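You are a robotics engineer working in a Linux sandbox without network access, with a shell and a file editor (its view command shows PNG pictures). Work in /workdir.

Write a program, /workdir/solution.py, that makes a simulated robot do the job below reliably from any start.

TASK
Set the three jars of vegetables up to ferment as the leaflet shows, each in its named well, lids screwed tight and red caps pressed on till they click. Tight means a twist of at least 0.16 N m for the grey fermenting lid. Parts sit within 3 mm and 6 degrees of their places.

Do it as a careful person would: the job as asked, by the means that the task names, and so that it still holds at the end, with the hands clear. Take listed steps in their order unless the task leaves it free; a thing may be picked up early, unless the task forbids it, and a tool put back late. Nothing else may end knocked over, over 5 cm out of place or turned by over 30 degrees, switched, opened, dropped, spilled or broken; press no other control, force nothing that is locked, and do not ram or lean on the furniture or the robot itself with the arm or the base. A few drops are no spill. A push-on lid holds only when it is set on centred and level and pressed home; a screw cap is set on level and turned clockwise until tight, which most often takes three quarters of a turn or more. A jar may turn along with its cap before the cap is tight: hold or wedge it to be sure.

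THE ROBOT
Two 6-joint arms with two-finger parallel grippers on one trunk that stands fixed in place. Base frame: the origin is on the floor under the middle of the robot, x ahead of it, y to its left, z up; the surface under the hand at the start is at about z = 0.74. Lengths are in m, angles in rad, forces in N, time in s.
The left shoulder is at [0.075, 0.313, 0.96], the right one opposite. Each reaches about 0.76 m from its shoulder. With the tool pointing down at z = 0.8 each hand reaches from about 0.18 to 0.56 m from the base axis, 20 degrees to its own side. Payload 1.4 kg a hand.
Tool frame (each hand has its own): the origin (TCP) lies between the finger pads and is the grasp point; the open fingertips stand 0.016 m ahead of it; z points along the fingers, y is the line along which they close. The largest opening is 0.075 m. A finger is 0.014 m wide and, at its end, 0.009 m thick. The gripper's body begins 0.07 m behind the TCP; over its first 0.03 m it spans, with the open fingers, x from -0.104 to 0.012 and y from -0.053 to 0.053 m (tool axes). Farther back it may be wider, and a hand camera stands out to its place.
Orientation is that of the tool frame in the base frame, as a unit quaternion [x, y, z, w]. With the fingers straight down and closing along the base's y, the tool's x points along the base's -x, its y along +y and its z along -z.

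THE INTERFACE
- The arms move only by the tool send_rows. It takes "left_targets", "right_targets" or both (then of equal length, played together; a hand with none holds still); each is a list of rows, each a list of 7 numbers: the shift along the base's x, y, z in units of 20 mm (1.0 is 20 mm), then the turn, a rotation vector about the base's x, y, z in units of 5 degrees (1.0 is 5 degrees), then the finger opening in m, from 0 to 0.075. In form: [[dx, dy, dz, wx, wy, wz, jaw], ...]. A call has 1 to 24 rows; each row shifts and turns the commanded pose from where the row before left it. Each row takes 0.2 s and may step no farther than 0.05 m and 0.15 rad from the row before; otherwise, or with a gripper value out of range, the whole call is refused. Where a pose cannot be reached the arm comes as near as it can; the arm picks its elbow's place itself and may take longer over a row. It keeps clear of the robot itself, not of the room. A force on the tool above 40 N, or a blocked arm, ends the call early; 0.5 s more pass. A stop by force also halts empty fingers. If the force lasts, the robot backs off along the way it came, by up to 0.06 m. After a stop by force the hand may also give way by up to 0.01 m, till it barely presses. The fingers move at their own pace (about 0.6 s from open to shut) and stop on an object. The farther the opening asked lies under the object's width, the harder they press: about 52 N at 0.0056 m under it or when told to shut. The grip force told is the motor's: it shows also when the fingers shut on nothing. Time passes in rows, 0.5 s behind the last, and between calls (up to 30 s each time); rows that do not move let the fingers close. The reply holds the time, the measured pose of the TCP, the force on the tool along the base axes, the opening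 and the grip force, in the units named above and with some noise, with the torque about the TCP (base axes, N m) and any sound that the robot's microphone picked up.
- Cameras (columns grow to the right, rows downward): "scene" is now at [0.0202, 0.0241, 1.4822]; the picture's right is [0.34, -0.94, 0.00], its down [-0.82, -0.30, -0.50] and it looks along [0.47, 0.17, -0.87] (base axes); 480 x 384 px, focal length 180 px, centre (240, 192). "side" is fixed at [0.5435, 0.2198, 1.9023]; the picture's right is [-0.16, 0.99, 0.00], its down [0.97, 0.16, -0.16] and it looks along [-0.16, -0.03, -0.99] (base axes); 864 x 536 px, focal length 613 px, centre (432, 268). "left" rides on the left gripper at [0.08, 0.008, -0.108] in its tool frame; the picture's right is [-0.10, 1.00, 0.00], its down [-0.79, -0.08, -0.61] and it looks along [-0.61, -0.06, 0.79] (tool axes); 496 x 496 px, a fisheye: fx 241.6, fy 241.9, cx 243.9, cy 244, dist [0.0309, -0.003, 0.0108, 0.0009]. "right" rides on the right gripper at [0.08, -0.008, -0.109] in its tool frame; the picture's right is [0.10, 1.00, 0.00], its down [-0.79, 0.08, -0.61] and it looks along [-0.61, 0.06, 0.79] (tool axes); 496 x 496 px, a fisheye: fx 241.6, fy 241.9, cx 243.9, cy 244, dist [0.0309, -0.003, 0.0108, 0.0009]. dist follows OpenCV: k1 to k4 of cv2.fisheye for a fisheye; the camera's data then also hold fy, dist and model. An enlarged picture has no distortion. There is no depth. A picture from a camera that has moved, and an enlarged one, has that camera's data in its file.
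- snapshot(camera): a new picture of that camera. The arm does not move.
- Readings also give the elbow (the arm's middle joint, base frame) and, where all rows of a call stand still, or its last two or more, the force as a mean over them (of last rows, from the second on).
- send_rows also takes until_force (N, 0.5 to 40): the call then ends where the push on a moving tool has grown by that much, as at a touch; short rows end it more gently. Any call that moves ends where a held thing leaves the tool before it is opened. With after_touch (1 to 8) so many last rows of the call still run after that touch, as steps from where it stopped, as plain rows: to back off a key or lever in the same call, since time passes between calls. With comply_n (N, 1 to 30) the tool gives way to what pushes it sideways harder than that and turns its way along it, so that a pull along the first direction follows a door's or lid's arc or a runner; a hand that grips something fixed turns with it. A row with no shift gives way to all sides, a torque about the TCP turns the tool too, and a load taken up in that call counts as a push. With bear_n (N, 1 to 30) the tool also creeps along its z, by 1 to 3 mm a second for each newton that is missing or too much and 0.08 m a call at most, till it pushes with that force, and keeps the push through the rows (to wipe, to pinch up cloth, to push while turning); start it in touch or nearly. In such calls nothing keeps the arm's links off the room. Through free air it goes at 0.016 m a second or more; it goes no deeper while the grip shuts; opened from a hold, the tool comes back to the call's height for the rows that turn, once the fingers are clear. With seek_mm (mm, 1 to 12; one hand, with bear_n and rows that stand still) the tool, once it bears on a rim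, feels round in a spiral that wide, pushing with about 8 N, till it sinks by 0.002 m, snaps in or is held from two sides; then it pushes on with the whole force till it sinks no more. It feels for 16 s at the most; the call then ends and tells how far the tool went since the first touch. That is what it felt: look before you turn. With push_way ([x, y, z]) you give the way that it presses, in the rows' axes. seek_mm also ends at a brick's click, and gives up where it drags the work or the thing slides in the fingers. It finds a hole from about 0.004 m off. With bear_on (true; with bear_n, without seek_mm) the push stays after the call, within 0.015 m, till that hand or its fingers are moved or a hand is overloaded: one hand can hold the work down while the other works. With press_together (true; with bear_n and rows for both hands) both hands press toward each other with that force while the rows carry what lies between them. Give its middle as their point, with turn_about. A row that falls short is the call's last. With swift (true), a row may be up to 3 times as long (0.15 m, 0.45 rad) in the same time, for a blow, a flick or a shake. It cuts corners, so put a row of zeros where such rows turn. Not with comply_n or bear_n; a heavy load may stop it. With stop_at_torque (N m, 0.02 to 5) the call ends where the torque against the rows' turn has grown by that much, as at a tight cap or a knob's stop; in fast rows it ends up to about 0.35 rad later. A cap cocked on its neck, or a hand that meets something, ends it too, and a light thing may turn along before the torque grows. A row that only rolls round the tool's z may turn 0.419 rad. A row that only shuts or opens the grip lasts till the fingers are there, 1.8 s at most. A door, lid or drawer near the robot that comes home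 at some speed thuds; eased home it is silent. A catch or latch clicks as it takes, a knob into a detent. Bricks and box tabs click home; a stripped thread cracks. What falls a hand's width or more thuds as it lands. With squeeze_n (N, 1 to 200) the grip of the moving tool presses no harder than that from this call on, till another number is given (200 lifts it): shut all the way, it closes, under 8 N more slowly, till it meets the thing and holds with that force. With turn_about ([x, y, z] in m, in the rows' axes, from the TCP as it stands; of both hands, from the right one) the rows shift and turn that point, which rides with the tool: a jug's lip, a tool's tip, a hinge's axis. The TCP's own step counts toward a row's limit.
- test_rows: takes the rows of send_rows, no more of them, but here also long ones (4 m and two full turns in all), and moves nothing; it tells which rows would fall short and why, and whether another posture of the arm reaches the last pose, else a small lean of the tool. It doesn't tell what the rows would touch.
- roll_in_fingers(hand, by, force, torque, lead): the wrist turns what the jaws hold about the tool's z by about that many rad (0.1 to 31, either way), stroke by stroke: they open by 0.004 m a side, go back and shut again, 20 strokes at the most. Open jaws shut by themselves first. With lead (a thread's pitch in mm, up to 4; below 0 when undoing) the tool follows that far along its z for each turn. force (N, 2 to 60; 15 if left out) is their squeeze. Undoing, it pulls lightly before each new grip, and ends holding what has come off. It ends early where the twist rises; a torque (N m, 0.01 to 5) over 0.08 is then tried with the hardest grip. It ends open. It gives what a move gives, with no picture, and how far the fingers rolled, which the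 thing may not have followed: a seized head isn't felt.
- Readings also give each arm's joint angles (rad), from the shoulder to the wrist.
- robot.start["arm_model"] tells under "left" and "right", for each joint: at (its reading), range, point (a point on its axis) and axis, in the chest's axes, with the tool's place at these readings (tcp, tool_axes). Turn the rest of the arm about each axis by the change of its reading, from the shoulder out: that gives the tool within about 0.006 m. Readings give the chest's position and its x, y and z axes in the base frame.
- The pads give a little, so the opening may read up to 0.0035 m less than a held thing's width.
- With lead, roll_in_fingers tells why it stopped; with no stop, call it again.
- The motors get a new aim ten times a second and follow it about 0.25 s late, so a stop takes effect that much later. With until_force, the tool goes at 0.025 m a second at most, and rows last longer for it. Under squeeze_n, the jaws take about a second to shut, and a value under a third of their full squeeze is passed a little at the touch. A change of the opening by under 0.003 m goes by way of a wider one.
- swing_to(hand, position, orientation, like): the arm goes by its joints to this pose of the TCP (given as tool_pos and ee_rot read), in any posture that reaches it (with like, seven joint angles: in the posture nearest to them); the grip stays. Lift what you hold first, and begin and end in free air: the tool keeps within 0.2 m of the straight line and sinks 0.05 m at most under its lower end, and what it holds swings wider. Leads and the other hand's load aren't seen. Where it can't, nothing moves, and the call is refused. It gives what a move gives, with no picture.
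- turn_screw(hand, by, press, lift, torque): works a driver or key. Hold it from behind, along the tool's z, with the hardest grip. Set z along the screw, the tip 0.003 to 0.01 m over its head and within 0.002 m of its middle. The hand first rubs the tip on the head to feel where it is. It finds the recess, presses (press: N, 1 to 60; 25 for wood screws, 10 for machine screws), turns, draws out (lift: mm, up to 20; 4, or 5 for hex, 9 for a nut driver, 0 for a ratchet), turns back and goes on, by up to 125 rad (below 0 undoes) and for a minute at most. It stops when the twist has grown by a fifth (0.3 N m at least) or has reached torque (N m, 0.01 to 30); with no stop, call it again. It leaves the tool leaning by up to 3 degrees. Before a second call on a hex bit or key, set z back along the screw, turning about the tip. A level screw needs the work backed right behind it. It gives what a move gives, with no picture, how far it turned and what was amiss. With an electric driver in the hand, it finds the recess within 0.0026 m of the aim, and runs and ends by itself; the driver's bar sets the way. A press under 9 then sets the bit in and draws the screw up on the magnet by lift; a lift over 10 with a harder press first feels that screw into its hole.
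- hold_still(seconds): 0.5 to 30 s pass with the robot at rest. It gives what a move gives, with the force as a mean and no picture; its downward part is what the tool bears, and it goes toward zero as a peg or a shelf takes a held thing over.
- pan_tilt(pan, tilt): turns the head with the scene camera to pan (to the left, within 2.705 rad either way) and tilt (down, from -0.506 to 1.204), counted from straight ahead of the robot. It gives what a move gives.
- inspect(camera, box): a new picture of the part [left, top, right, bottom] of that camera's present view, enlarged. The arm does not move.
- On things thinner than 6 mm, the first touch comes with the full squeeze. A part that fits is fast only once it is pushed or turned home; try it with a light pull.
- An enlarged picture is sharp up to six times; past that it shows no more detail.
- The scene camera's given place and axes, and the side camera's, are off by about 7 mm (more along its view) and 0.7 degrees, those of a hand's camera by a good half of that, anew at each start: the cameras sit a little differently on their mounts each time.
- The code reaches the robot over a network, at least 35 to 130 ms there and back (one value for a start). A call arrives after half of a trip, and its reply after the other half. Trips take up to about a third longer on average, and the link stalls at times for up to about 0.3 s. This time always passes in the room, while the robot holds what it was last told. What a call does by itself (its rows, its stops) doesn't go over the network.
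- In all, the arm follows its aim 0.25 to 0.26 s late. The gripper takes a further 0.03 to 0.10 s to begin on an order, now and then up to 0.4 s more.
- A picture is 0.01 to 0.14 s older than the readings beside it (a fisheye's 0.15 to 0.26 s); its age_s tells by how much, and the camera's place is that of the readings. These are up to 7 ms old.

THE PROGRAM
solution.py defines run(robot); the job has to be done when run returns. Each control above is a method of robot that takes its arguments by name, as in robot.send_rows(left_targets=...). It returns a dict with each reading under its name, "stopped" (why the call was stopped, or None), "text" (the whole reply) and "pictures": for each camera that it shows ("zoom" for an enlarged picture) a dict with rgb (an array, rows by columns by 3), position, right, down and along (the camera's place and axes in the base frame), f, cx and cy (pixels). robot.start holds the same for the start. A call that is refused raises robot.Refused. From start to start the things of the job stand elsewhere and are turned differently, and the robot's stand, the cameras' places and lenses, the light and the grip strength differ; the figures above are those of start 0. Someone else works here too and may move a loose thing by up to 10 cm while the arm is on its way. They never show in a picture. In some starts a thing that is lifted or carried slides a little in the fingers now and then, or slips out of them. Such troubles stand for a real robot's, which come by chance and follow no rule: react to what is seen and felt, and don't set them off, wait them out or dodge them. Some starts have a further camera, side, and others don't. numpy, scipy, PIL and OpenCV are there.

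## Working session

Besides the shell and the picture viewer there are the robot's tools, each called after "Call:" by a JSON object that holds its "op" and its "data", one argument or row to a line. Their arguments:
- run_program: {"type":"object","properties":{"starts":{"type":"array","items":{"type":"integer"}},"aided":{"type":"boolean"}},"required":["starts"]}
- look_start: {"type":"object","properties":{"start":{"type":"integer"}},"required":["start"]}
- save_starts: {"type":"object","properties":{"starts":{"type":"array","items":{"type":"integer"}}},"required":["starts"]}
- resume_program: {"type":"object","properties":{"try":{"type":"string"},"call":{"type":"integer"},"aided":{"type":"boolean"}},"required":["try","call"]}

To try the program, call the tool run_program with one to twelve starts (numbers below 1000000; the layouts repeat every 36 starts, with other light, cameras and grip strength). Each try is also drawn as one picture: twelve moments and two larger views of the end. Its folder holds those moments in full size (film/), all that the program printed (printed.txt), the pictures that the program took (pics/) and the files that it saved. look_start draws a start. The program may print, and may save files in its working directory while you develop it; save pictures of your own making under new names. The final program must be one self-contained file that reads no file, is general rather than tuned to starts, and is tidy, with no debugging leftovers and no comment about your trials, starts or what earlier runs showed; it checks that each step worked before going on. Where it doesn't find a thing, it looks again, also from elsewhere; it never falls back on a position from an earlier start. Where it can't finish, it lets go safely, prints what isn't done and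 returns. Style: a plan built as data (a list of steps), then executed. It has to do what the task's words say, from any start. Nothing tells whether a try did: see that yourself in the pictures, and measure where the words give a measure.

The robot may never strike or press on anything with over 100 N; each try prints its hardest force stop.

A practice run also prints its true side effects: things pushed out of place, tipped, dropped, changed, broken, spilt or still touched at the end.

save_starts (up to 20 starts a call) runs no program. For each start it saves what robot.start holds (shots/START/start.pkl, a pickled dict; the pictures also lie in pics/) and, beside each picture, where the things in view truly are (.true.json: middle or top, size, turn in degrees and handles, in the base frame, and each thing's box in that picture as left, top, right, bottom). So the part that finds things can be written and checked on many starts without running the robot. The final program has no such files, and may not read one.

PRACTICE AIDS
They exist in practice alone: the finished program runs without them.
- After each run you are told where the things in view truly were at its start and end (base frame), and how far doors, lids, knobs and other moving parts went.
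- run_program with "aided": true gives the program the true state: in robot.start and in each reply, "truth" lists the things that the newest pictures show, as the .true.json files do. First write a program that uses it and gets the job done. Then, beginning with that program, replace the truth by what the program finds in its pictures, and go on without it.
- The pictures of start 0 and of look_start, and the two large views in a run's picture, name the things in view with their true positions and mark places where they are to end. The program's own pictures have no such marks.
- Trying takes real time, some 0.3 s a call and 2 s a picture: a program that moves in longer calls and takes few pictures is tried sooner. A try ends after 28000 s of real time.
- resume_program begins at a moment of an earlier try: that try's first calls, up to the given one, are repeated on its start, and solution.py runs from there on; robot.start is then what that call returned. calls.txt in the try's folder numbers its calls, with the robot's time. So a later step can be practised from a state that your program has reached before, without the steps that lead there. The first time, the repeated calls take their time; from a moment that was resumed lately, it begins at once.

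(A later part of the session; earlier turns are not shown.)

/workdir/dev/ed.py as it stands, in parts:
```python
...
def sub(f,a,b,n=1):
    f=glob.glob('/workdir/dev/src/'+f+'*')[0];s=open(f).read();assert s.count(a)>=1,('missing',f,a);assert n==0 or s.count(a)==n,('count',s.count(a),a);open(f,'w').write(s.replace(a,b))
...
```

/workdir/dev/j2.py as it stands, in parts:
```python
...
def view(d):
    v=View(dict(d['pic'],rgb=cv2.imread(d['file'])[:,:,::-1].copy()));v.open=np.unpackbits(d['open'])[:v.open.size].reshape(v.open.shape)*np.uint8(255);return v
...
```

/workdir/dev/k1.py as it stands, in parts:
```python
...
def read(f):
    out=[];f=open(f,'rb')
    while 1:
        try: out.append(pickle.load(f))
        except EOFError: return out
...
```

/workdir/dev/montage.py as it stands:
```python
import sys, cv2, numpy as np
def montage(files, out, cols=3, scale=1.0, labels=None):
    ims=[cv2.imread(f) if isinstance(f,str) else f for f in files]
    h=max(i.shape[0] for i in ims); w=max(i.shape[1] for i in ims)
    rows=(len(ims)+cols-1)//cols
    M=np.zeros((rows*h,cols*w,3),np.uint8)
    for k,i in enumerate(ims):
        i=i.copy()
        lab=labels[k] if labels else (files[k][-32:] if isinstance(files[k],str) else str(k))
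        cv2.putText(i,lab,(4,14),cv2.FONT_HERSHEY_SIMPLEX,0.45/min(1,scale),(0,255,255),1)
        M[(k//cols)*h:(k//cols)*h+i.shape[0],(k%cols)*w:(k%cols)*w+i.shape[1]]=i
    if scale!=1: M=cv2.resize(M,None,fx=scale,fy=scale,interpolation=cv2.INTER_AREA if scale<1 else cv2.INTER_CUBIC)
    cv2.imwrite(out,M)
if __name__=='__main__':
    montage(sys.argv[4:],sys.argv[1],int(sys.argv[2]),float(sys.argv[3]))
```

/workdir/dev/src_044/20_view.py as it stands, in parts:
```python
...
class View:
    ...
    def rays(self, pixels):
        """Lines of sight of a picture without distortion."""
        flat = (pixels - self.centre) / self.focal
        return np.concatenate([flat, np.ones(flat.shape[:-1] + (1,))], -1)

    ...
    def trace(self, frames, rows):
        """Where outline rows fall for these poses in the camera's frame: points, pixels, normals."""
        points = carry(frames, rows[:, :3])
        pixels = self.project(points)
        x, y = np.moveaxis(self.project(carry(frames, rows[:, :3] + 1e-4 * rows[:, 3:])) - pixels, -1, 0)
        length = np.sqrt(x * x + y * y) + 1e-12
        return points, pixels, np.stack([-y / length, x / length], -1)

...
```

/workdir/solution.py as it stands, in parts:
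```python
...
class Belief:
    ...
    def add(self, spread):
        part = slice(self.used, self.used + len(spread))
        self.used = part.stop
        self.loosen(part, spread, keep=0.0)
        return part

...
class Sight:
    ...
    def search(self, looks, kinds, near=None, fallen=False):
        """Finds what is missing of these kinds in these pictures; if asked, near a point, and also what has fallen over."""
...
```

```bash
cd /workdir/dev && ls; wc -l src/*.py; cat build.py; ls ../runs | tail -20
```

```text
__pycache__
a1.py
a2.py
a3.py
b1.py
b2.py
ba.pkl
base.py
build.py
c1.py
c2.py
c3.py
c4.py
ck.py
code028.py
code029.py
code030.py
code031.py
code032.py
code033.py
code034.py
code035.py
code036.py
code038.py
code039.py
code040.py
code041.py
code042.py
code043.py
code044.py
combs
e1.py
e2.py
e9.py
ed.py
f1.py
furn0.pkl
furn1.pkl
furn10.pkl
furn11.pkl
furn12.pkl
furn13.pkl
furn14.pkl
furn15.pkl
furn16.pkl
furn17.pkl
furn2.pkl
furn3.pkl
furn4.pkl
furn5.pkl
furn6.pkl
furn7.pkl
furn8.pkl
furn9.pkl
g1.py
g2.py
g3.py
g4.py
h1.py
harness.py
harness_old.py
j1.py
j2.py
j3.py
k1.py
k2.py
k3.py
k4.py
kin0.py
l1.py
l2.py
l3.py
l4.py
lf.py
lib.py
m.png
m1.png
m2.png
m54.png
m58.png
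mk.py
montage.py
o1.txt
o2.txt
ov
p1.py
p2.py
p3.py
pnp0.pkl
pnp006.pkl
pnp4.pkl
probe.py
probe1.py
q1.py
q2.py
q3.py
q4.py
r1.py
r2.py
r3.sh
rec.py
reg.pkl
rests
room.py
roomonly.py
rp.py
s1.py
s9.py
slide.py
sm.py
sm2.py
smoke.py
src
src_032
src_033
src_034
src_039
src_040
src_041
src_042
src_043
src_044
src_before_drag
src_before_handover
st1.py
state.pkl
t1.py
t2.py
t3.py
t4.py
t5.py
t6.py
t7.py
t8.py
t9.py
topple.py
topple2.py
trial.py
truth.py
truths.pkl
truths.py
tw.py
u1.py
u2.py
u3.py
u4.py
u5.py
u6.py
u7.py
v1.py
vis0.py
w1.py
w10.py
w11.py
w12.py
w13.py
w14.py
w15.py
w16.py
w17.py
w18.py
w19.py
w2.py
w20.py
w21.py
w22.py
w23.py
w24.py
w25.py
w26.py
w27.py
w28.py
w3.py
w4.py
w5.py
w6.py
w7.py
w8.py
w9.py
x1.py
x2.py
x3.py
z1.py
   164 src/00_geometry.py
   207 src/10_shapes.py
   154 src/20_view.py
   173 src/30_belief.py
   577 src/40_sight.py
   168 src/50_arm.py
   470 src/60_planner.py
   642 src/70_job.py
  2555 total
import glob,sys
s=''.join(open(f).read().rstrip('\n')+'\n\n\n' for f in sorted(glob.glob('/workdir/dev/src/*.py'))).rstrip('\n')+'\n'
if len(sys.argv)>1 and sys.argv[1]!='final':
    s+=open('/workdir/dev/harness.py').read()+''.join(open(f).read() for f in sys.argv[2:])
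open('/workdir/solution.py','w').write(s);compile(s,'solution.py','exec');print(len(s.split('\n')),'lines')
044_start447
044_start449
044_start451
044_start453
044_start454
045_start441
046_start441
047_start441
048_start441
049_start441
050_start441
051_start441
051_start477
051_start480
051_start483
051_start493
051_start513
051_start549
051_start585
051_start621
```

```bash
cd /workdir/dev && diff -r src src_044; python build.py final; cp ../solution.py final_candidate.py; python - <<'E'
import ast,re
s=open('/workdir/solution.py').read()
t=ast.parse(s)
names={}
for n in ast.walk(t):
    if isinstance(n,(ast.FunctionDef,ast.ClassDef)): names[n.name]=n.lineno
for n in t.body:
    if isinstance(n,ast.Assign):
        for x in n.targets:
            for y in ast.walk(x):
                if isinstance(y,ast.Name): names[y.id]=n.lineno
    if isinstance(n,(ast.Import,ast.ImportFrom)):
        for a in n.names: names[(a.asname or a.name).split('.')[0]]=n.lineno
for k,l in names.items():
    if len(re.findall(r'\b'+re.escape(k)+r'\b',s))<2: print('unused',k,l)
# attributes set but never read
sets={};reads=set()
for n in ast.walk(t):
    if isinstance(n,ast.Attribute):
        if isinstance(n.ctx,ast.Store): sets[n.attr]=n.lineno
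        else: reads.add(n.attr)
print('attr never read',{k:v for k,v in sets.items() if k not in reads})
# unused locals / params
for f in ast.walk(t):
    if isinstance(f,ast.FunctionDef):
        loads={x.id for x in ast.walk(f) if isinstance(x,ast.Name) and isinstance(x.ctx,ast.Load)}
        st={x.id for x in ast.walk(f) if isinstance(x,ast.Name) and isinstance(x.ctx,ast.Store)}
        ps={a.arg for a in f.args.args+f.args.kwonlyargs}
        u=(st|ps)-loads-{'self','_'}
        if u: print(f.name,f.lineno,u)
print(max(len(l) for l in s.split('\n')))
print([ (i+1,l) for i,l in enumerate(s.split('\n')) if re.search(r'open\(|print\(|truth|trial|debug',l)])
E
python -m pyflakes ../solution.py 2>&1 | head
```

```text
diff -r src/60_planner.py src_044/60_planner.py
125,126c125
<     FAR = 0.06       # a gap that is wide enough for anything
<     AWKWARD = 5.0    # a cost beyond which dragging is worth a thought
---
>     FAR = 0.06
216,222d214
<     def deepened(self, move):
<         """A grasp with the very tips, moved on toward the part's axis as far as the arm will stretch and there is room."""
<         grasps = pose(np.linspace(0, -1, 13)[:, None] * carry(move.grasp, GRASP_POINT) * [1, 1, 0]) @ move.grasp
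<         joints = move.arm.joints_for(move.thing.frame @ grasps[1:])
<         gaps = self.gaps(move.arm, joints, move.part.opening, self.obstacles(move.thing))
<         return grasps[((joint_room(joints) > -0.025) & (gaps > MM)).cumprod().sum()]
< 
396c388
<         if min(move.cost for move in moves) > self.AWKWARD:
---
>         if min(move.cost for move in moves) > 5:
413,414c405
<         waiting = [cost.min() for cost, _ in self.picks(thing, later).values()]
<         if min([move.cost for move in moves] + waiting, default=np.inf) > self.AWKWARD:
---
>         if min((move.cost for move in moves), default=np.inf) > 5:
diff -r src/70_job.py src_044/70_job.py
256,257d255
<         if part.short > 0:
<             move.grasp = self.planner.deepened(move)
2558 lines
unused rays 415
unused __str__ 1927
attr never read {}
search_outline 501 {'normals'}
make_room 2306 {'step'}
143
[(1005, '    def discover(self, looks, rests, wanted, trials):'), (1006, '        """Looks for these like things, by trials of (places, stance), and takes the best fits for them."""'), (1008, '        finds = [(score, look, frame) for look, rest in zip(looks, rests) for trial in trials'), (1009, '                 for score, frame in self.scan(rest, wanted[0], *trial)]'), (1102, '                trials = [(places[self.inside_table(places[:, None] + carry(stance, foot)).min(1) > -0.03], stance)'), (1105, '                trials, places = [], self.onto_furniture(places)'), (1109, '                    trials += [(likely[:None if len(ways) == 1 or shape.dye else 900], stance) for stance in ways]'), (1110, '            self.discover(looks, rests, wanted, trials)'), (2532, '            print(f"{step}: {trouble}")'), (2547, '                    print(f"clearing the {arm.side} hand: {trouble}")'), (2557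, '    print("Not done: " + ", ".join(undone) if undone else "All three jars are set up.")')]
python3.13: No module named pyflakes
```

```bash
cd /workdir/dev && sed -n 405,425p ../solution.py; sed -n 498,535p ../solution.py; sed -n 2300,2330p ../solution.py; grep -n "rays" ../solution.py harness.py rp.py; grep -n "search_outline" ../solution.py harness.py
```

```text
    def project(self, points):
        x, y, z = points[..., 0], points[..., 1], points[..., 2]
        if self.fisheye is None:
            scale = 1 / np.maximum(z, 1e-3)
        else:
            radius = np.sqrt(x * x + y * y) + 1e-12
            angle = np.arctan2(radius, z)
            scale = angle * np.polyval([*self.fisheye[::-1], 1], angle * angle) / radius
        return np.stack([x * scale * self.focal[0] + self.centre[0], y * scale * self.focal[1] + self.centre[1]], -1)

    def rays(self, pixels):
        """Lines of sight of a picture without distortion."""
        flat = (pixels - self.centre) / self.focal
        return np.concatenate([flat, np.ones(flat.shape[:-1] + (1,))], -1)

    def shows(self, points):
        return (sample(self.open, self.project(points)) > 250) & (points[..., 2] > 0.02)

    def silhouette(self, corners):
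        """Mask of what the hull of these corners takes up in the picture."""
        pairs = np.array(list(itertools.combinations(corners, 2)))
    return twist, information, pull, float((trust * (abs(misses) < 1.1)).mean()), rows[:, :3]


def search_outline(view, frame, rows, prior):
    """The twist, among those that the prior allows, whose outline the picture supports best."""
    rows = rows[::max(len(rows) // 120, 1)]
    flow = view.flow(frame, rows[:, :3]).reshape(-1, 6)
    root = np.linalg.cholesky(prior + 1e-12 * np.eye(6))
    _, pixels_per_sigma, ways = np.linalg.svd(flow @ root / np.sqrt(len(rows)), full_matrices=False)
    _, pixels, normals = view.trace(frame, rows)
    best, halves = np.zeros(4), 3.5 * pixels_per_sigma[:4]
    ways = root @ ways[:4].T / pixels_per_sigma[:4]
    while halves.max() > 2.5:
        step = 1.5
        while np.prod(2 * np.ceil(halves / step) * (halves > step) + 1) > 5000:
            step *= 1.2
        tries = best + grid(*[span(half * (half > step), step) for half in halves])
        if halves.max() > 20:
            _, moved, turned = view.trace(frame @ nudge(tries @ ways.T), rows)
        else:
            _, pixels, turned = view.trace(frame @ nudge(ways @ best), rows)
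            moved = pixels + ((tries - best) @ ways.T @ flow.T).reshape(len(tries), -1, 2)
        score = view.support(moved, turned, 0.6 * step).mean(1)
        best = tries[(score * np.exp(-0.015 * ((tries / pixels_per_sigma[:4]) ** 2).sum(1))).argmax()]
        halves = np.minimum(halves, 1.5 * step)
    return ways @ best


# ---------------------------------------------------------------------------- what is known

class Belief:
    """One Gaussian over all small unknowns: errors of arms and cameras, places of things."""

    SIZE = 320

    def __init__(self):
        self.mean, self.cov, self.used = np.zeros(self.SIZE), np.zeros((self.SIZE, self.SIZE)), 0

        finally:
            if not taker.held:
                taker.grip(part.opening)
            taker.glide(pose(STANDOFF * thing.frame[:3, 2]) @ taker.frame)
        return taker

    def make_room(self, step):
        """Moves the parts that the hands could not get at once the jars and what goes on them stand in the way."""
        for thing in self.sight.things:
            for _ in range(3):
                move = thing.is_loose() and self.planner.way_out(thing)
                if move:
                    self.relocate(move)
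                if not (move and move.part.drags):
                    break

    # ---- fitting

    def lower_in(self, arm, base, tool):
        """Lines the held part up over the mouth of its base and lowers it in, a little aside if it keeps catching."""
        thing, part, release = arm.held, arm.part, release_height(arm)
        over, inside = part.mouth + 0.004, max(part.mouth - 0.007, release)
        for aside in np.array([(0, 0, 0), (0, 0, 0), (2, 0, 0), (-2, 0, 0), (0, 2, 0), (0, -2, 0)]) * MM:
            aside = pose(carry(spin(tilt_and_heading(arm.frame)[1]), aside))
            arm.glide(aside @ tool(over))
            for _ in range(3):
                before = tool(over)
                self.sight.peer(arm.side, [base, thing])
                arm.settle(aside @ tool(over), in_grip(arm, 0), 1.1 * MM)
                if norm(carry(tool(over) - before, in_grip(arm, 0))) < 1.5 * MM:
                    break
../solution.py:415:    def rays(self, pixels):
../solution.py:501:def search_outline(view, frame, rows, prior):
../solution.py:898:        twist = search_outline(look.view, seen, rows, prior) if len(rows) >= 10 else np.zeros(6)
../solution.py:958:        twist = search_outline(look.view, seen, world, prior)
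../solution.py:1192:        twist = search_outline(look.view, seen, rows, prior)
```

```bash
cd /workdir/dev && cat src/70_job.py
```

```text
# ---------------------------------------------------------------------------- the job

@dataclass
class Step:
    """One entry of the plan: a method of the Worker, and for "fit" the part and its jar."""
    action: str
    kind: str = ""
    vegetable: str = ""
    tries: int = 0
    done: bool = False

    def __str__(self):
        return f"{self.kind} for the {self.vegetable}" if self.kind else self.action.replace("_", " ")


def make_plan():
    """The leaflet's steps in its order, each for the three jars."""
    def fit(*kinds):
        return [Step("fit", kind, vegetable) for kind in kinds for vegetable in VEGETABLES]

    return [Step("look_round"), Step("make_room"), *fit("jar", "weight", "lid"),
            Step("make_room"), *fit("airlock", "float", "cap"), Step("look_round")]


def fills_grip(arm):
    return abs(arm.opening - arm.part.width + 0.001) < 0.004


def is_tight(twists):
    return any(sum(twist > share * TIGHT_TWIST for twist in twists) >= count for share, count in ((1.6, 1), (1.0, 2), (0.87, 4)))


def seat_on(thing, base):
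    """Where a thing's foot is in the frame of its base."""
    return (inverse(base.frame) @ thing.frame)[:3, 3]


def is_inside(thing, base):
    """Whether a part has passed the mouth of its base."""
    foot = seat_on(thing, base)
    return norm(foot[:2]) < 0.006 and foot[2] < PARTS[thing.kind].mouth - 0.0045


def distrust_measures(thing):
    """Of a part that is in its place, believes no more than that it is there."""
    thing.put(thing.parent, pose(PARTS[thing.kind].seat * UP), thing.play, thing.play)
    thing.home = True


def in_grip(arm, height):
    """A point of the held part's axis, in the tool's frame."""
    return carry(inverse(arm.frame) @ arm.held.frame, height * UP)


def tilt_of(arm):
    """How the hand leans when the part that it holds is upright."""
    axis = (inverse(arm.frame) @ arm.held.frame)[:3, 2]
    return np.array([np.arctan2(-axis[0], -axis[2])])


def release_height(arm):
    """How low the held part's foot is to go on its base; round a float, the fingertips must stay over the rim."""
    if arm.held.kind != "float":
        return arm.part.release
    tips = carry(inverse(arm.held.frame) @ arm.frame, np.array([[0.007, 0, 0.016], [-0.007, 0, 0.016]]))
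    return np.clip(arm.part.mouth + 0.004 - tips[:, 2].min(), arm.part.release, arm.part.mouth - 0.008)


def holding_for(arm, base, grasp):
    """A function that gives the tool pose which has the held part's foot so high on base()."""
    def tool(height):
        seat = inverse(arm.frame) @ arm.held.frame
        mismatch = (grasp @ seat)[:2, :2]
        twirl = np.arctan2(mismatch[1, 0] - mismatch[0, 1], np.trace(mismatch))
        return base() @ pose(height * UP) @ spin(twirl) @ inverse(seat)
    return tool


class Worker:
    """Carries out the steps of the plan, checking each by sight and by feel."""

    MOST_TRIES = 8

    def __init__(self, robot):
        self.robot, belief = robot, Belief()
        self.arms = {side: Arm(robot, belief, side) for side in ARM_FOOT}
        self.sight = Sight(robot, belief, self.arms)
        self.planner = Planner(self.sight)
        self.trouble, self.last_aim, self.last_base = None, None, None
        self.fumbles, self.combings, self.excused, self.combed_for = 0, 0, set(), set()

    # ---- getting about

    @staticmethod
    def park_joints(arm):
        way = np.sign(ARM_FOOT[arm.side][1])
        return solve_joints(arm.side, pose([0.1, 0.62 * way, 1.02], pointing(1.45 * way, 0.25)))

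    def park(self, arm):
        if not arm.parked:
            goal = self.park_joints(arm)
            arm.travel([goal] if self.sight.table is None else self.planner.route(arm, goal, np.inf))
            arm.parked = True

    def go_over(self, arm, aim, thing=None):
        """Takes a hand to the pose aim(), pausing higher up for a look while its place is vague."""
        for other in self.arms.values():
            if other is not arm:
                self.park(other)
        self.last_aim = arm.side, aim()
        for height in (0.1, 0.05):
            if thing and arm.doubt(arm.joints_for(aim()), thing) > 0.006:
                inward = unit((ARM_FOOT[arm.side] - aim()[:3, 3]) * [1, 1, 0])
                stops = arm.joints_for(pose(height * UP + np.arange(0, 0.2, 0.02)[:, None] * inward) @ aim())
                stops = stops[joint_room(stops) > 0.05]
                if len(stops):
                    gaps = self.planner.gaps(arm, stops, WIDE_OPEN, self.planner.obstacles())
                    arm.travel(self.planner.route(arm, stops[gaps.clip(None, 0.015).argmax()]))
                    self.sight.glance(arm.side)
        arm.travel(self.planner.route(arm, arm.joints_for(aim())))

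    # ---- looking

    def lost(self):
        return {thing for thing in self.sight.things if thing.kind in PARTS and not thing.known}

    def look_at(self, point, arms):
        """Looks the table over round a point, with the handiest of these hands."""
        arm, tool = self.planner.viewpoint(point, arms)
        if arm:
            arm.jaw = WIDE_OPEN
            self.go_over(arm, lambda: tool)
            self.sight.comb(arm.side, point)

    def take_bearings(self, arm):
        """Has a hand that is new to the work look down on a crowded spot, to learn how the arm truly stands."""
        if arm.side not in self.sight.aimed:
            spots = np.array([thing.middle for thing, _ in self.sight.placed() if thing.kind not in ("rack", "leaflet")])
            crowds = (norm(spots[:, None] - spots, axis=2) < 0.15).sum(1)
            away = norm((spots - ARM_FOOT[arm.side])[:, :2], axis=1)
            self.look_at(spots[(crowds - 60 * (away - 0.5).clip(0)).argmax()], [arm])

    def look_round(self, step=None):
        """Looks the table over with the head's camera and, for what that does not show, with the hands'."""
        for arm in self.arms.values():
            self.park(arm)
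        if self.sight.table is None or not self.sight.one("well").known:
            self.robot.pan_tilt(pan=0.25 + 0.1 * np.sin(2.0 * step.tries - 2.0) if step else 0.25, tilt=0.9)
            self.robot.hold_still(seconds=0.5)
        self.sight.survey()
        if self.lost() - self.combed_for:
            self.combed_for, self.combings = self.lost(), self.combings + 1
            last_seen = max((thing.last_seen for thing in self.lost()), key=norm)
            middles = self.sight.cells(2, 5).mean(1) if self.combings % 2 else self.sight.cells(3, 4).mean(1)
            for middle in sorted(middles, key=lambda middle: norm(middle - last_seen)):
                if self.lost():
                    self.look_at(middle, self.arms.values())
            self.combed_for = self.lost()

    def check_loose(self, arm, thing):
        """Makes sure from where the hand hovers that a thing and its neighbours are there, and measures it closely."""
        before = thing.middle
        look, verdicts = self.sight.glance(arm.side)
        said = self.sight.peer(arm.side, [thing])[thing], verdicts.get(thing)
        missed = said[0] is False or said == (None, False)
        if (missed or thing.strayed or thing.match < 0.7 or lean(thing.frame) > 1) and self.sight.rests_otherwise(arm.side, thing):
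            raise Moved(f"the {thing.kind} does not rest as it seemed to")
        if missed:
            mirage = thing.shape, thing.frame
            self.sight.lose(thing)
            self.sight.search([look], [thing.kind], before, fallen=True)
            self.sight.mirages += [mirage] * (not thing.known)
            raise (Moved if thing.known else Trouble)(f"the {thing.kind} is not where it was")
        gone = {other for other, there in verdicts.items() if there is False and other.is_loose()} - self.excused - {thing}
        if gone:
            self.excused |= gone
            raise Trouble(f"one {gone.pop().kind} is not where it was")
        if norm(thing.middle - before) > 0.012:
            raise Moved(f"the {thing.kind} has shifted")

    def check_base(self, arm, base):
        """Makes sure that what the held part goes onto is there, and measures both closely."""
        verdicts = self.sight.glance(arm.side)[1]
        closely = self.sight.peer(arm.side, [base, arm.held])
        if closely[base] is False and not verdicts.get(self.sight.one("stand") if base.kind == "well" else base):
            if base.kind == "airlock":
                self.sight.lose(base)
            raise Trouble(f"the {base.kind} is not where it was")
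        if closely[arm.held] is False and not verdicts.get(arm.held) or not fills_grip(arm):
            raise (Moved if self.find_load(arm) else Trouble)(f"the {arm.held.kind} has slid in the fingers")
        if not closely[arm.held] or arm.held.match < 0.7:
            self.find_load(arm)

    def find_load(self, arm):
        """Looks how a part hangs in the fingers when it may have slid there; tells whether it was seen.

        One that no longer fills the grip has most likely slid to its very top.
        """
        thing = arm.held
        if not fills_grip(arm):
            arm.part = replace(arm.part, width=arm.opening + 0.001)
            if lean(thing.frame) < 1:
                pinched = carry(inverse(thing.frame) @ arm.frame, GRASP_POINT)[2]
                thing.rest = thing.rest @ pose((pinched - thing.shape.height + 0.003) * UP)
        self.sight.follow_slide(self.sight.hand_look(arm.side), thing)
        return self.sight.peer(arm.side, [thing])[thing]

    def lift(self, arm):
        """Lifts the held part clear; tells whether it still fills the grip as it did."""
        arm.rise(0.025)
        steady = fills_grip(arm)
        if not steady:
            self.find_load(arm)
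        return steady

    def check_seat(self, arm, thing, base, strict):
        """Looks whether a part that was let go sits in its place."""
        part = PARTS[thing.kind]
        seen = self.sight.peer(arm.side, [thing], [base])[thing]
        for height in (part.seat, part.mouth - 0.012, part.mouth):
            if not seen:
                thing.put(base, pose(height * UP), spreads(2, 3, 3), spreads(2, 3, 4))
                seen = self.sight.glance(arm.side)[1].get(thing)
        if not seen:
            self.leave_on(thing, base, part.seat)
        if seen is False and thing.kind in ("airlock", "float", "cap"):
            self.sight.lose(thing)
            raise Trouble(f"the {thing.kind} is not on the {base.kind}")
        seat = inverse(base.frame) @ thing.frame
        aside, over = norm(carry(seat, thing.shape.height / 2 * UP)[:2]), seat[2, 3] - part.seat
        amiss = over > 0.008 or strict and (over > 0.0025 or lean(seat) > 4.5 * DEG or aside > 0.0024 and not part.press)
        thing.home = not amiss or thing.kind == "float" and seat[2, 3] < part.release
        if amiss:
            raise Moved(f"the {thing.kind} sits {aside / MM:.1f} mm aside, {over / MM:.1f} mm high and leans {lean(seat) / DEG:.0f} degrees")
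        thing.play = spreads(*part.play)
        if over < -0.002:
            distrust_measures(thing)

    # ---- taking and leaving

    def reach_for(self, move):
        """Brings the hand to its grasp on a thing, looking on the way."""
        arm, thing, part = move.arm, move.thing, move.part
        opening = part.opening if thing.is_loose() else min(part.width + part.wider + 0.004, WIDE_OPEN)

        def grasp(height=0.0):
            return part.backed(thing.frame @ move.grasp, height)

        self.take_bearings(arm)
        arm.jaw = opening
        self.go_over(arm, lambda: grasp(part.hover), thing)
        if thing.is_loose():
            self.check_loose(arm, thing)
        else:
            self.sight.glance(arm.side)
        if part.short > 0:
            move.grasp = self.planner.deepened(move)
        arm.settle(grasp(part.hover), GRASP_POINT, 3 * MM)
        arm.glide(grasp(0.002))
        if self.sight.peer(arm.side, [thing])[thing] is False and thing.is_loose() and lean(thing.frame) < 1:
            self.sight.lose(thing)
            raise Trouble(f"the {thing.kind} is not at the fingertips")
        arm.settle(grasp(), GRASP_POINT, 1.3 * MM)

    def pick(self, move):
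        self.reach_for(move)
        self.take_up(move.arm, move.thing, move.part)
        self.fumbles = 0

    def drag(self, move):
        """Presses lightly on a thing, draws it along the table and looks where it has got to."""
        arm, thing = move.arm, move.thing
        self.reach_for(move)
        way = pose((move.place - thing.frame)[:3, 3])
        path = arm.paced(arm.line_to(way @ arm.frame), 0.006)
        arm.bear(DRAG_PRESS, arm.joints)
        arm.drive(path, False, DRAG_PRESS)
        arm.bear(0.0, path[-1])
        self.sight.lay(thing, way @ thing.frame, 10)
        thing.strayed = True
        arm.rise(move.part.hover)
        with contextlib.suppress(Moved):
            self.check_loose(arm, thing)

    def relocate(self, move):
        """Brings a thing to another place on the table."""
        if move.part.drags:
            self.drag(move)
        elif move.part.low:
            self.put_down(self.hand_over(move))
        elif move.place is None:
            self.pick(move)
            self.put_down(move.arm)
        else:
            self.pick(move)
            self.set_on_table(move.arm, move.place)

    @staticmethod
    def take_up(arm, thing, part):
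        """Shuts the fingers on a thing, which squares it up between the pads."""
        arm.part = part
        arm.grip(0.0)
        if not fills_grip(arm):
            raise Hindered(f"the fingers shut to {arm.opening:.4f} m on the {thing.kind}")
        seat = inverse(arm.frame) @ thing.frame
        axis = seat[:3, 2]
        square = turn(unit(np.cross(axis, axis * [1, 0, 1])) * np.arcsin(abs(axis[1]))) @ seat[:3, :3]
        point = carry(seat, part.grasp * UP) * [1, 0, 1]
        thing.put(arm, pose(point, square) @ pose(-part.grasp * UP),
                  np.array([1.0 * MM, 0.4 * MM, 1.0 * MM, 0.6 * DEG, 0.6 * DEG, 0.6 * DEG]),
                  np.array([5 * MM, 0.3 * MM, 5 * MM, 0.5 * DEG, 8 * DEG, 0.5 * DEG]), point)
        arm.held = thing

    @staticmethod
    def let_go(arm, wider):
        arm.held = None
        arm.grip(min(arm.part.width + wider, WIDE_OPEN))

    def leave_on(self, thing, base, height):
        """Takes a part to rest on its base, which may have shifted under it."""
        if base.kind == "jar":
            self.sight.belief.loosen(base.part, spreads(1.2 if thing.kind == "lid" else 0.4, 0, 0))
        thing.put(base, pose(height * UP), spreads(*PARTS[thing.kind].play), spreads(2, 4, 3))

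    def set_on_table(self, arm, place):
        thing = arm.held
        self.lift(arm)
        seated = holding_for(arm, lambda: place, self.planner.grasps(arm, thing, place, arm.part, tilt_of(arm))[1][0])
        self.go_over(arm, lambda: raised(seated(0.0), 0.02))
        self.sight.glance(arm.side)
        if not self.sight.peer(arm.side, [thing])[thing] or thing.match < 0.7 or not fills_grip(arm):
            self.find_load(arm)
        arm.glide(raised(seated(0.0), 0.004))
        arm.settle(raised(seated(0.0), 0.004), in_grip(arm, 0), 3 * MM)
        for _ in range(3):
            over = (thing.frame - place)[2, 3]
            if over > 0.0005 and arm.felt()[0][2] < 6:
                arm.shift(-(over + 0.001) * UP, in_grip(arm, 0), free=False)
        self.sight.lay(thing, pose((thing.frame - place)[:3, 3] * [1, 1, 0]) @ place, 2)
        self.let_go(arm, 0.02)
        arm.rise(arm.part.hover)
        if self.sight.peer(arm.side, [thing])[thing] is False:
            self.sight.lose(thing)
            raise Trouble(f"the {thing.kind} does not stay where it was set")

    def put_down(self, arm):
        """Sets what a hand holds on the handiest free spot, upright if that can be done and it was taken squarely."""
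        thing, tilt = arm.held, tilt_of(arm)
        leans = (90,) if any(arm.part.askew) else (0, *thing.shape.falls)
        thing.strayed = True
        spots = self.planner.free_spots(thing, arm, arm, self.planner.obstacles(), np.fmod(tilt[0], np.pi / 2))

        def cost(place):
            spot = place[:3, 3]
            risk = 5 * lean(place) + 8 * max(0.12 - self.sight.inside_table(spot), 0) + norm((spot - thing.middle)[:2])
            return risk + self.planner.grasps(arm, thing, place, arm.part, tilt)[0][0]

        self.set_on_table(arm, min((pose(spot) @ stance for spot in spots for stance in stances(thing.shape, leans, 8)), key=cost))

    def hand_over(self, move):
        """Picks a fallen part up by its foot and lets the other hand take it by its top; gives that hand."""
        giver, thing, part = move.arm, move.thing, PARTS[move.thing.kind]
        taker = next(arm for arm in self.arms.values() if arm is not giver)
        self.take_bearings(taker)
        self.pick(move)
        giver.rise(0.04)
        frame, grasp = self.planner.meeting(giver, taker)
        giver.travel(self.planner.route(giver, giver.joints_for(frame @ inverse(thing.frame) @ giver.frame)))
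        self.sight.peer(giver.side, [thing])

        def reaching(distance):
            return thing.frame @ raised(grasp, distance)

        taker.jaw = part.opening
        taker.travel(self.planner.route(taker, taker.joints_for(reaching(STANDOFF))))
        self.sight.glance(taker.side)
        try:
            for distance in (part.hover, 0.003, 0.0):
                if not self.sight.peer(taker.side, [thing])[thing] and distance:
                    raise Trouble(f"the {thing.kind} is not to be seen in the other hand")
                taker.glide(reaching(distance))
                taker.settle(reaching(distance), GRASP_POINT, 1.5 * MM)
            self.take_up(taker, thing, part)
            self.let_go(giver, 0.02)
        finally:
            if not taker.held:
                taker.grip(part.opening)
            taker.glide(pose(STANDOFF * thing.frame[:3, 2]) @ taker.frame)
        return taker

    def make_room(self, step):
        """Moves the parts that the hands could not get at once the jars and what goes on them stand in the way."""
        for thing in self.sight.things:
            for _ in range(3):
                move = thing.is_loose() and self.planner.way_out(thing)
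                if move:
                    self.relocate(move)
                if not (move and move.part.drags):
                    break

    # ---- fitting

    def lower_in(self, arm, base, tool):
        """Lines the held part up over the mouth of its base and lowers it in, a little aside if it keeps catching."""
        thing, part, release = arm.held, arm.part, release_height(arm)
        over, inside = part.mouth + 0.004, max(part.mouth - 0.007, release)
        for aside in np.array([(0, 0, 0), (0, 0, 0), (2, 0, 0), (-2, 0, 0), (0, 2, 0), (0, -2, 0)]) * MM:
            aside = pose(carry(spin(tilt_and_heading(arm.frame)[1]), aside))
            arm.glide(aside @ tool(over))
            for _ in range(3):
                before = tool(over)
                self.sight.peer(arm.side, [base, thing])
                arm.settle(aside @ tool(over), in_grip(arm, 0), 1.1 * MM)
                if norm(carry(tool(over) - before, in_grip(arm, 0))) < 1.5 * MM:
                    break
            for _ in range(2):
                arm.shift(carry(aside @ tool(inside) - arm.frame, in_grip(arm, 0)), in_grip(arm, 0), free=False)
                if seat_on(thing, base)[2] < inside + 0.002:
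                    return arm.glide(aside @ tool(release), 0.006, free=False)
                if arm.felt()[0][2] > 6:
                    break
            self.sight.belief.loosen(base.part, spreads(0.6 * (base.kind == "jar"), 0, 0))
        if base.home:
            distrust_measures(base)
        raise Trouble(f"the {thing.kind} does not go onto the {base.kind}")

    def turning(self, arm, angle, level):
        """Joints that turn the held lid clockwise along its thread, by this angle or as far as they stay steady."""
        angles = np.arange(0, angle, TURN_STEP * np.sign(angle))
        axis = pose(arm.held.frame[:3, 3])
        path = arm.joints_for(raised(axis @ spin(-angles) @ inverse(axis) @ arm.frame, -THREAD_PITCH * angles / (2 * np.pi)))
        ease = self.planner.ease(arm, path, arm.held)
        return path[:1 + (ease[1:] > np.clip(ease[0], -0.35, level) - 0.04).cumprod().sum()]

    def screw_down(self, arm, jar):
        """Turns the lid stroke by stroke until it is tight, pressing the jar into its well so that it stays."""
        turned, twists = 0.0, []
        for _ in range(20):
            grasp, level = self.planner.stroke(arm, arm.held)
            arm.rest()
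            path, row = self.turning(arm, 3.6, level), 0
            while row + 1 < len(path) and not is_tight(twists):
                late = turned + row * TURN_STEP > 5 or max(twists, default=0) > TIGHT_TWIST / 2
                start, row = row, min(row + (5 if late else 10), len(path) - 1)
                arm.drive(path[start:row + 1], False, WEDGING_PRESS if late else 14.0)
                force, torque = arm.felt()
                if norm(force[:2]) > 13:
                    break
                twists.append(torque[2])
            arm.bear(0.0, path[row])
            turned += row * TURN_STEP
            if is_tight(twists):
                return
            if turned > 6 * np.pi:
                break
            self.regrip(arm, jar, grasp)
        raise Trouble("the lid does not get tight")

    def regrip(self, arm, jar, grasp):
        """Lets the lid go, turns the open hand back round it and takes it again."""
        lid, part = arm.held, arm.part
        axis = pose(lid.frame[:3, 3])
        self.leave_on(lid, jar, seat_on(lid, jar)[2])
        self.let_go(arm, WIDE_OPEN)
        away = spin(-np.arctan2(*(axis[:3, 3] - ARM_FOOT[arm.side])[1::-1]))
        tilts, headings = np.linspace(tilt_and_heading(away @ arm.frame), tilt_and_heading(away @ grasp), 12).T
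        arm.travel(arm.joints_for(axis @ inverse(away) @ part.held_at(headings, tilts)))
        self.sight.peer(arm.side, [lid])
        arm.settle(pose(lid.frame[:3, 3]) @ grasp, GRASP_POINT, 1.3 * MM)
        self.take_up(arm, lid, part)

    def drive_home(self, arm, base, tool):
        """Seats a part that has passed the mouth of its base: by screwing, by pressing or by centring it to drop."""
        thing, part, touching = arm.held, arm.part, arm.joints
        if thing.kind == "lid":
            arm.bear(part.press, touching)
            return self.screw_down(arm, base)
        if thing.kind == "cap":
            for force in (8.0, 14.0, 20.0, 26.0, 32.0):
                if not arm.clicked:
                    arm.bear(force, touching)
        elif part.press:
            for force in (part.press / 2, part.press):
                arm.bear(force, touching)
        if part.press:
            arm.rest()
        release = release_height(arm)
        self.sight.peer(arm.side, [base, thing])
        if not part.press:
            for _ in range(2):
                arm.settle(tool(release), in_grip(arm, thing.shape.height / 2), 0.8 * MM)
        if seat_on(thing, base)[2] > release + 0.004:
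            raise Trouble(f"the {thing.kind} does not go home")

    def base_of(self, kind, vegetable):
        onto = PARTS[kind].onto
        return self.sight.one("well", vegetable) if onto == "well" else self.sitting(onto, vegetable)

    def sitting(self, kind, vegetable):
        """The part of this kind that sits on a vegetable's stack, if there is one."""
        base = self.base_of(kind, vegetable)
        return next((thing for thing in self.sight.all(kind) if base and thing.parent is base), None)

    def fetch(self, step, base):
        """Takes the step's part in hand, by way of the table where no arm can do it all; gives that arm."""
        for _ in range(5):
            sitting = self.sitting(step.kind, step.vegetable)
            things = [sitting] if sitting else [thing for thing in self.sight.all(step.kind)
                                                if thing.is_loose() and thing.colour in (step.kind, step.vegetable)]
            if not things:
                if step.tries % 3 == 2:
                    self.combed_for, self.sight.mirages = set(), []
                raise Trouble(f"no {step.kind} is to be seen")
            move = self.planner.best_move(things, base)
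            if not np.isfinite(move.cost):
                break
            if move.place is None and move.part is PARTS[step.kind]:
                self.pick(move)
                return move.arm
            self.relocate(move)
        raise Trouble(f"no {step.kind} is within reach")

    def fit(self, step):
        """Puts one part in its place."""
        base = self.last_base = self.base_of(step.kind, step.vegetable)
        arm = self.busy_arm() or self.fetch(step, base)
        thing, part, arm.clicked = arm.held, arm.part, False
        if is_inside(thing, base):
            tool = holding_for(arm, lambda: base.frame, inverse(base.frame) @ arm.frame)
            if thing.kind == "lid":
                arm.drive(self.turning(arm, -0.9, 0.0), False, 14.0)
        else:
            if not self.lift(arm):
                raise Moved(f"the {thing.kind} has slid in the fingers")
            cost, grasps = self.planner.fittings(arm, thing, base, tilt_of(arm))
            if not np.isfinite(cost[0]):
                raise Trouble(f"the {thing.kind} cannot be fitted as it is held")
            tool = holding_for(arm, lambda: base.frame, grasps[0])
            self.go_over(arm, lambda: tool(part.mouth + 0.025), base)
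            self.check_base(arm, base)
            self.lower_in(arm, base, tool)
        self.drive_home(arm, base, tool)
        self.leave_on(thing, base, part.seat)
        thing.home = thing.kind == "float"
        self.let_go(arm, part.wider)
        arm.rise(part.hover + 0.01)
        self.check_seat(arm, thing, base, strict=step.tries < self.MOST_TRIES / 2)
        if thing.kind == "cap" and not arm.clicked and step.tries < 3:
            thing.home = False
            raise Moved("the cap did not click")

    # ---- going through the plan

    def busy_arm(self):
        return next((arm for arm in self.arms.values() if arm.held), None)

    def free_hand(self, arm):
        """Finds out what a hand still holds, leaves a part that is in its place there, and draws the hand up."""
        thing, base = arm.held, self.last_base
        if thing:
            arm.grip(0.0)
            if arm.opening < 0.003:
                self.sight.lose(thing)
                self.last_aim = arm.held = None
            elif base and base.is_known() and base.kind == arm.part.onto and arm.part.press and is_inside(thing, base):
                arm.rest()
                self.leave_on(thing, base, seat_on(thing, base)[2])
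                arm.held = None
        if not arm.held and not arm.jaw and arm.opening > 0.003 and arm.part:
            arm.grip(min(arm.opening + arm.part.wider, WIDE_OPEN))
        arm.rise(0.045)

    def recover(self, tries):
        """After trouble: takes the hands out of the work and, if they are empty, looks everything over."""
        trouble, self.trouble = self.trouble, None
        for arm in self.arms.values():
            if not arm.parked:
                self.free_hand(arm)
        if isinstance(trouble, Hindered) and self.last_aim:
            self.planner.grudges.append(self.last_aim)
        self.fumbles += 1
        self.sight.unsettle(0.3 * np.clip(tries - 1, 0, 2))
        if not self.busy_arm() and self.sight.one("well").known:
            self.look_round()

    def is_done(self, step):
        if not step.kind:
            return step.done
        thing = self.sitting(step.kind, step.vegetable)
        return bool(thing and thing.home)

    def next_step(self, plan):
        """The first step that is still to do and can be done: all that comes before it on its jar is done."""
        given_up = set()
        for step in plan:
            if not self.is_done(step) and step.vegetable not in given_up:
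                if step.tries < self.MOST_TRIES:
                    return step
                if not self.sight.one("well").known:
                    break
                given_up |= {step.vegetable} - {""}
        return None

    def attempt(self, step):
        step.tries += 1
        try:
            if self.trouble:
                self.recover(step.tries - 1)
                step.tries -= 1
                return
            arm = self.busy_arm()
            if arm and (arm.part != PARTS.get(step.kind) or arm.held.colour not in (step.kind, step.vegetable) or self.fumbles > 1):
                self.put_down(arm)
            getattr(self, step.action)(step)
            step.done, self.planner.grudges = True, []
        except Exception as trouble:
            print(f"{step}: {trouble}")
            self.trouble = None if isinstance(trouble, Moved) else trouble

    def finish(self):
        """Sets down what is still held and takes the hands clear."""
        for arm in self.arms.values():
            for _ in range(3):
                try:
                    if self.trouble and not arm.parked:
                        self.free_hand(arm)
                    if arm.held:
                        self.put_down(arm)
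                    self.park(arm)
                    break
                except Exception as trouble:
                    print(f"clearing the {arm.side} hand: {trouble}")
                    self.trouble = trouble


def run(robot):
    plan, worker = make_plan(), Worker(robot)
    while step := worker.next_step(plan):
        worker.attempt(step)
    worker.finish()
    undone = [str(step) for step in plan if step.kind and not worker.is_done(step)]
    print("Not done: " + ", ".join(undone) if undone else "All three jars are set up.")
```

```bash
cd /workdir/dev && cat ed.py && grep -n "def trace" -A12 src/20_view.py && cat > /tmp/e.py <<'E'
from ed import sub
sub('20','''    def rays(self, pixels):
        """Lines of sight of a picture without distortion."""
        flat = (pixels - self.centre) / self.focal
        return np.concatenate([flat, np.ones(flat.shape[:-1] + (1,))], -1)

''','')
sub('20','''    _, pixels, normals = view.trace(frame, rows)
    best, halves''','''    best, halves''')
E
PYTHONPATH=.:$PYTHONPATH python /tmp/e.py; diff -r src/20_view.py src_044/20_view.py; python build.py final; cp ../solution.py code052.py; rm -rf src_052; cp -r src src_052; head -40 ../solution.py
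```

```text
import glob
def sub(f,a,b,n=1):
    f=glob.glob('/workdir/dev/src/'+f+'*')[0];s=open(f).read();assert s.count(a)>=1,('missing',f,a);assert n==0 or s.count(a)==n,('count',s.count(a),a);open(f,'w').write(s.replace(a,b))
def cut(f,a,b,new):
    """replace from the start of a up to the start of b"""
    f=glob.glob('/workdir/dev/src/'+f+'*')[0];s=open(f).read();assert s.count(a)==1,('count',s.count(a),a);i=s.index(a);j=s.index(b,i+1) if b else len(s);open(f,'w').write(s[:i]+new+s[j:])
66:    def trace(self, frames, rows):
67-        """Where outline rows fall for these poses in the camera's frame: points, pixels, normals."""
68-        points = carry(frames, rows[:, :3])
69-        pixels = self.project(points)
70-        x, y = np.moveaxis(self.project(carry(frames, rows[:, :3] + 1e-4 * rows[:, 3:])) - pixels, -1, 0)
71-        length = np.sqrt(x * x + y * y) + 1e-12
72-        return points, pixels, np.stack([-y / length, x / length], -1)
73-
74-    def flow(self, frame, points):
75-        """How the pixels of a frame's points move with a twist of that frame: (n, 2, 6)."""
76-        seen = carry(frame, points)
77-        pixels = self.project(seen)
78-        shift = np.stack([self.project(seen + 1e-6 * axis) - pixels for axis in frame[:3, :3].T], -1) / 1e-6
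43a44,48
>     def rays(self, pixels):
>         """Lines of sight of a picture without distortion."""
>         flat = (pixels - self.centre) / self.focal
>         return np.concatenate([flat, np.ones(flat.shape[:-1] + (1,))], -1)
> 
130a136
>     _, pixels, normals = view.trace(frame, rows)
2552 lines
"""Sets three jars of vegetables up to ferment: jars, weights, lids, airlocks, floats, caps.

Things are found by fitting their outlines to the pictures. One Kalman filter holds their poses
together with the errors of the arms and of the cameras' mounts, so that each look serves both.
The job itself is the list of steps from make_plan(), which run() carries out.
"""
import contextlib
import copy
import itertools
from dataclasses import dataclass, replace

import cv2
import numpy as np
from numpy.linalg import norm
from scipy.spatial.transform import Rotation

MM = 1e-3
DEG = np.pi / 180
TABLE_Z, TABLE_SIZE = 0.74, np.array([0.55, 1.17])
UP = np.array([0.0, 0.0, 1.0])


class Trouble(Exception):
    """A step did not go as it should; the text says what was seen or felt."""


class Moved(Trouble):
    """Something is not where it was, but its new place is known."""


class Hindered(Trouble):
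    """The arm could not do as it should, and had better try another way."""


# ---------------------------------------------------------------------------- geometry

def unit(v):
    return v / (norm(v, axis=-1, keepdims=True) + 1e-12)
```

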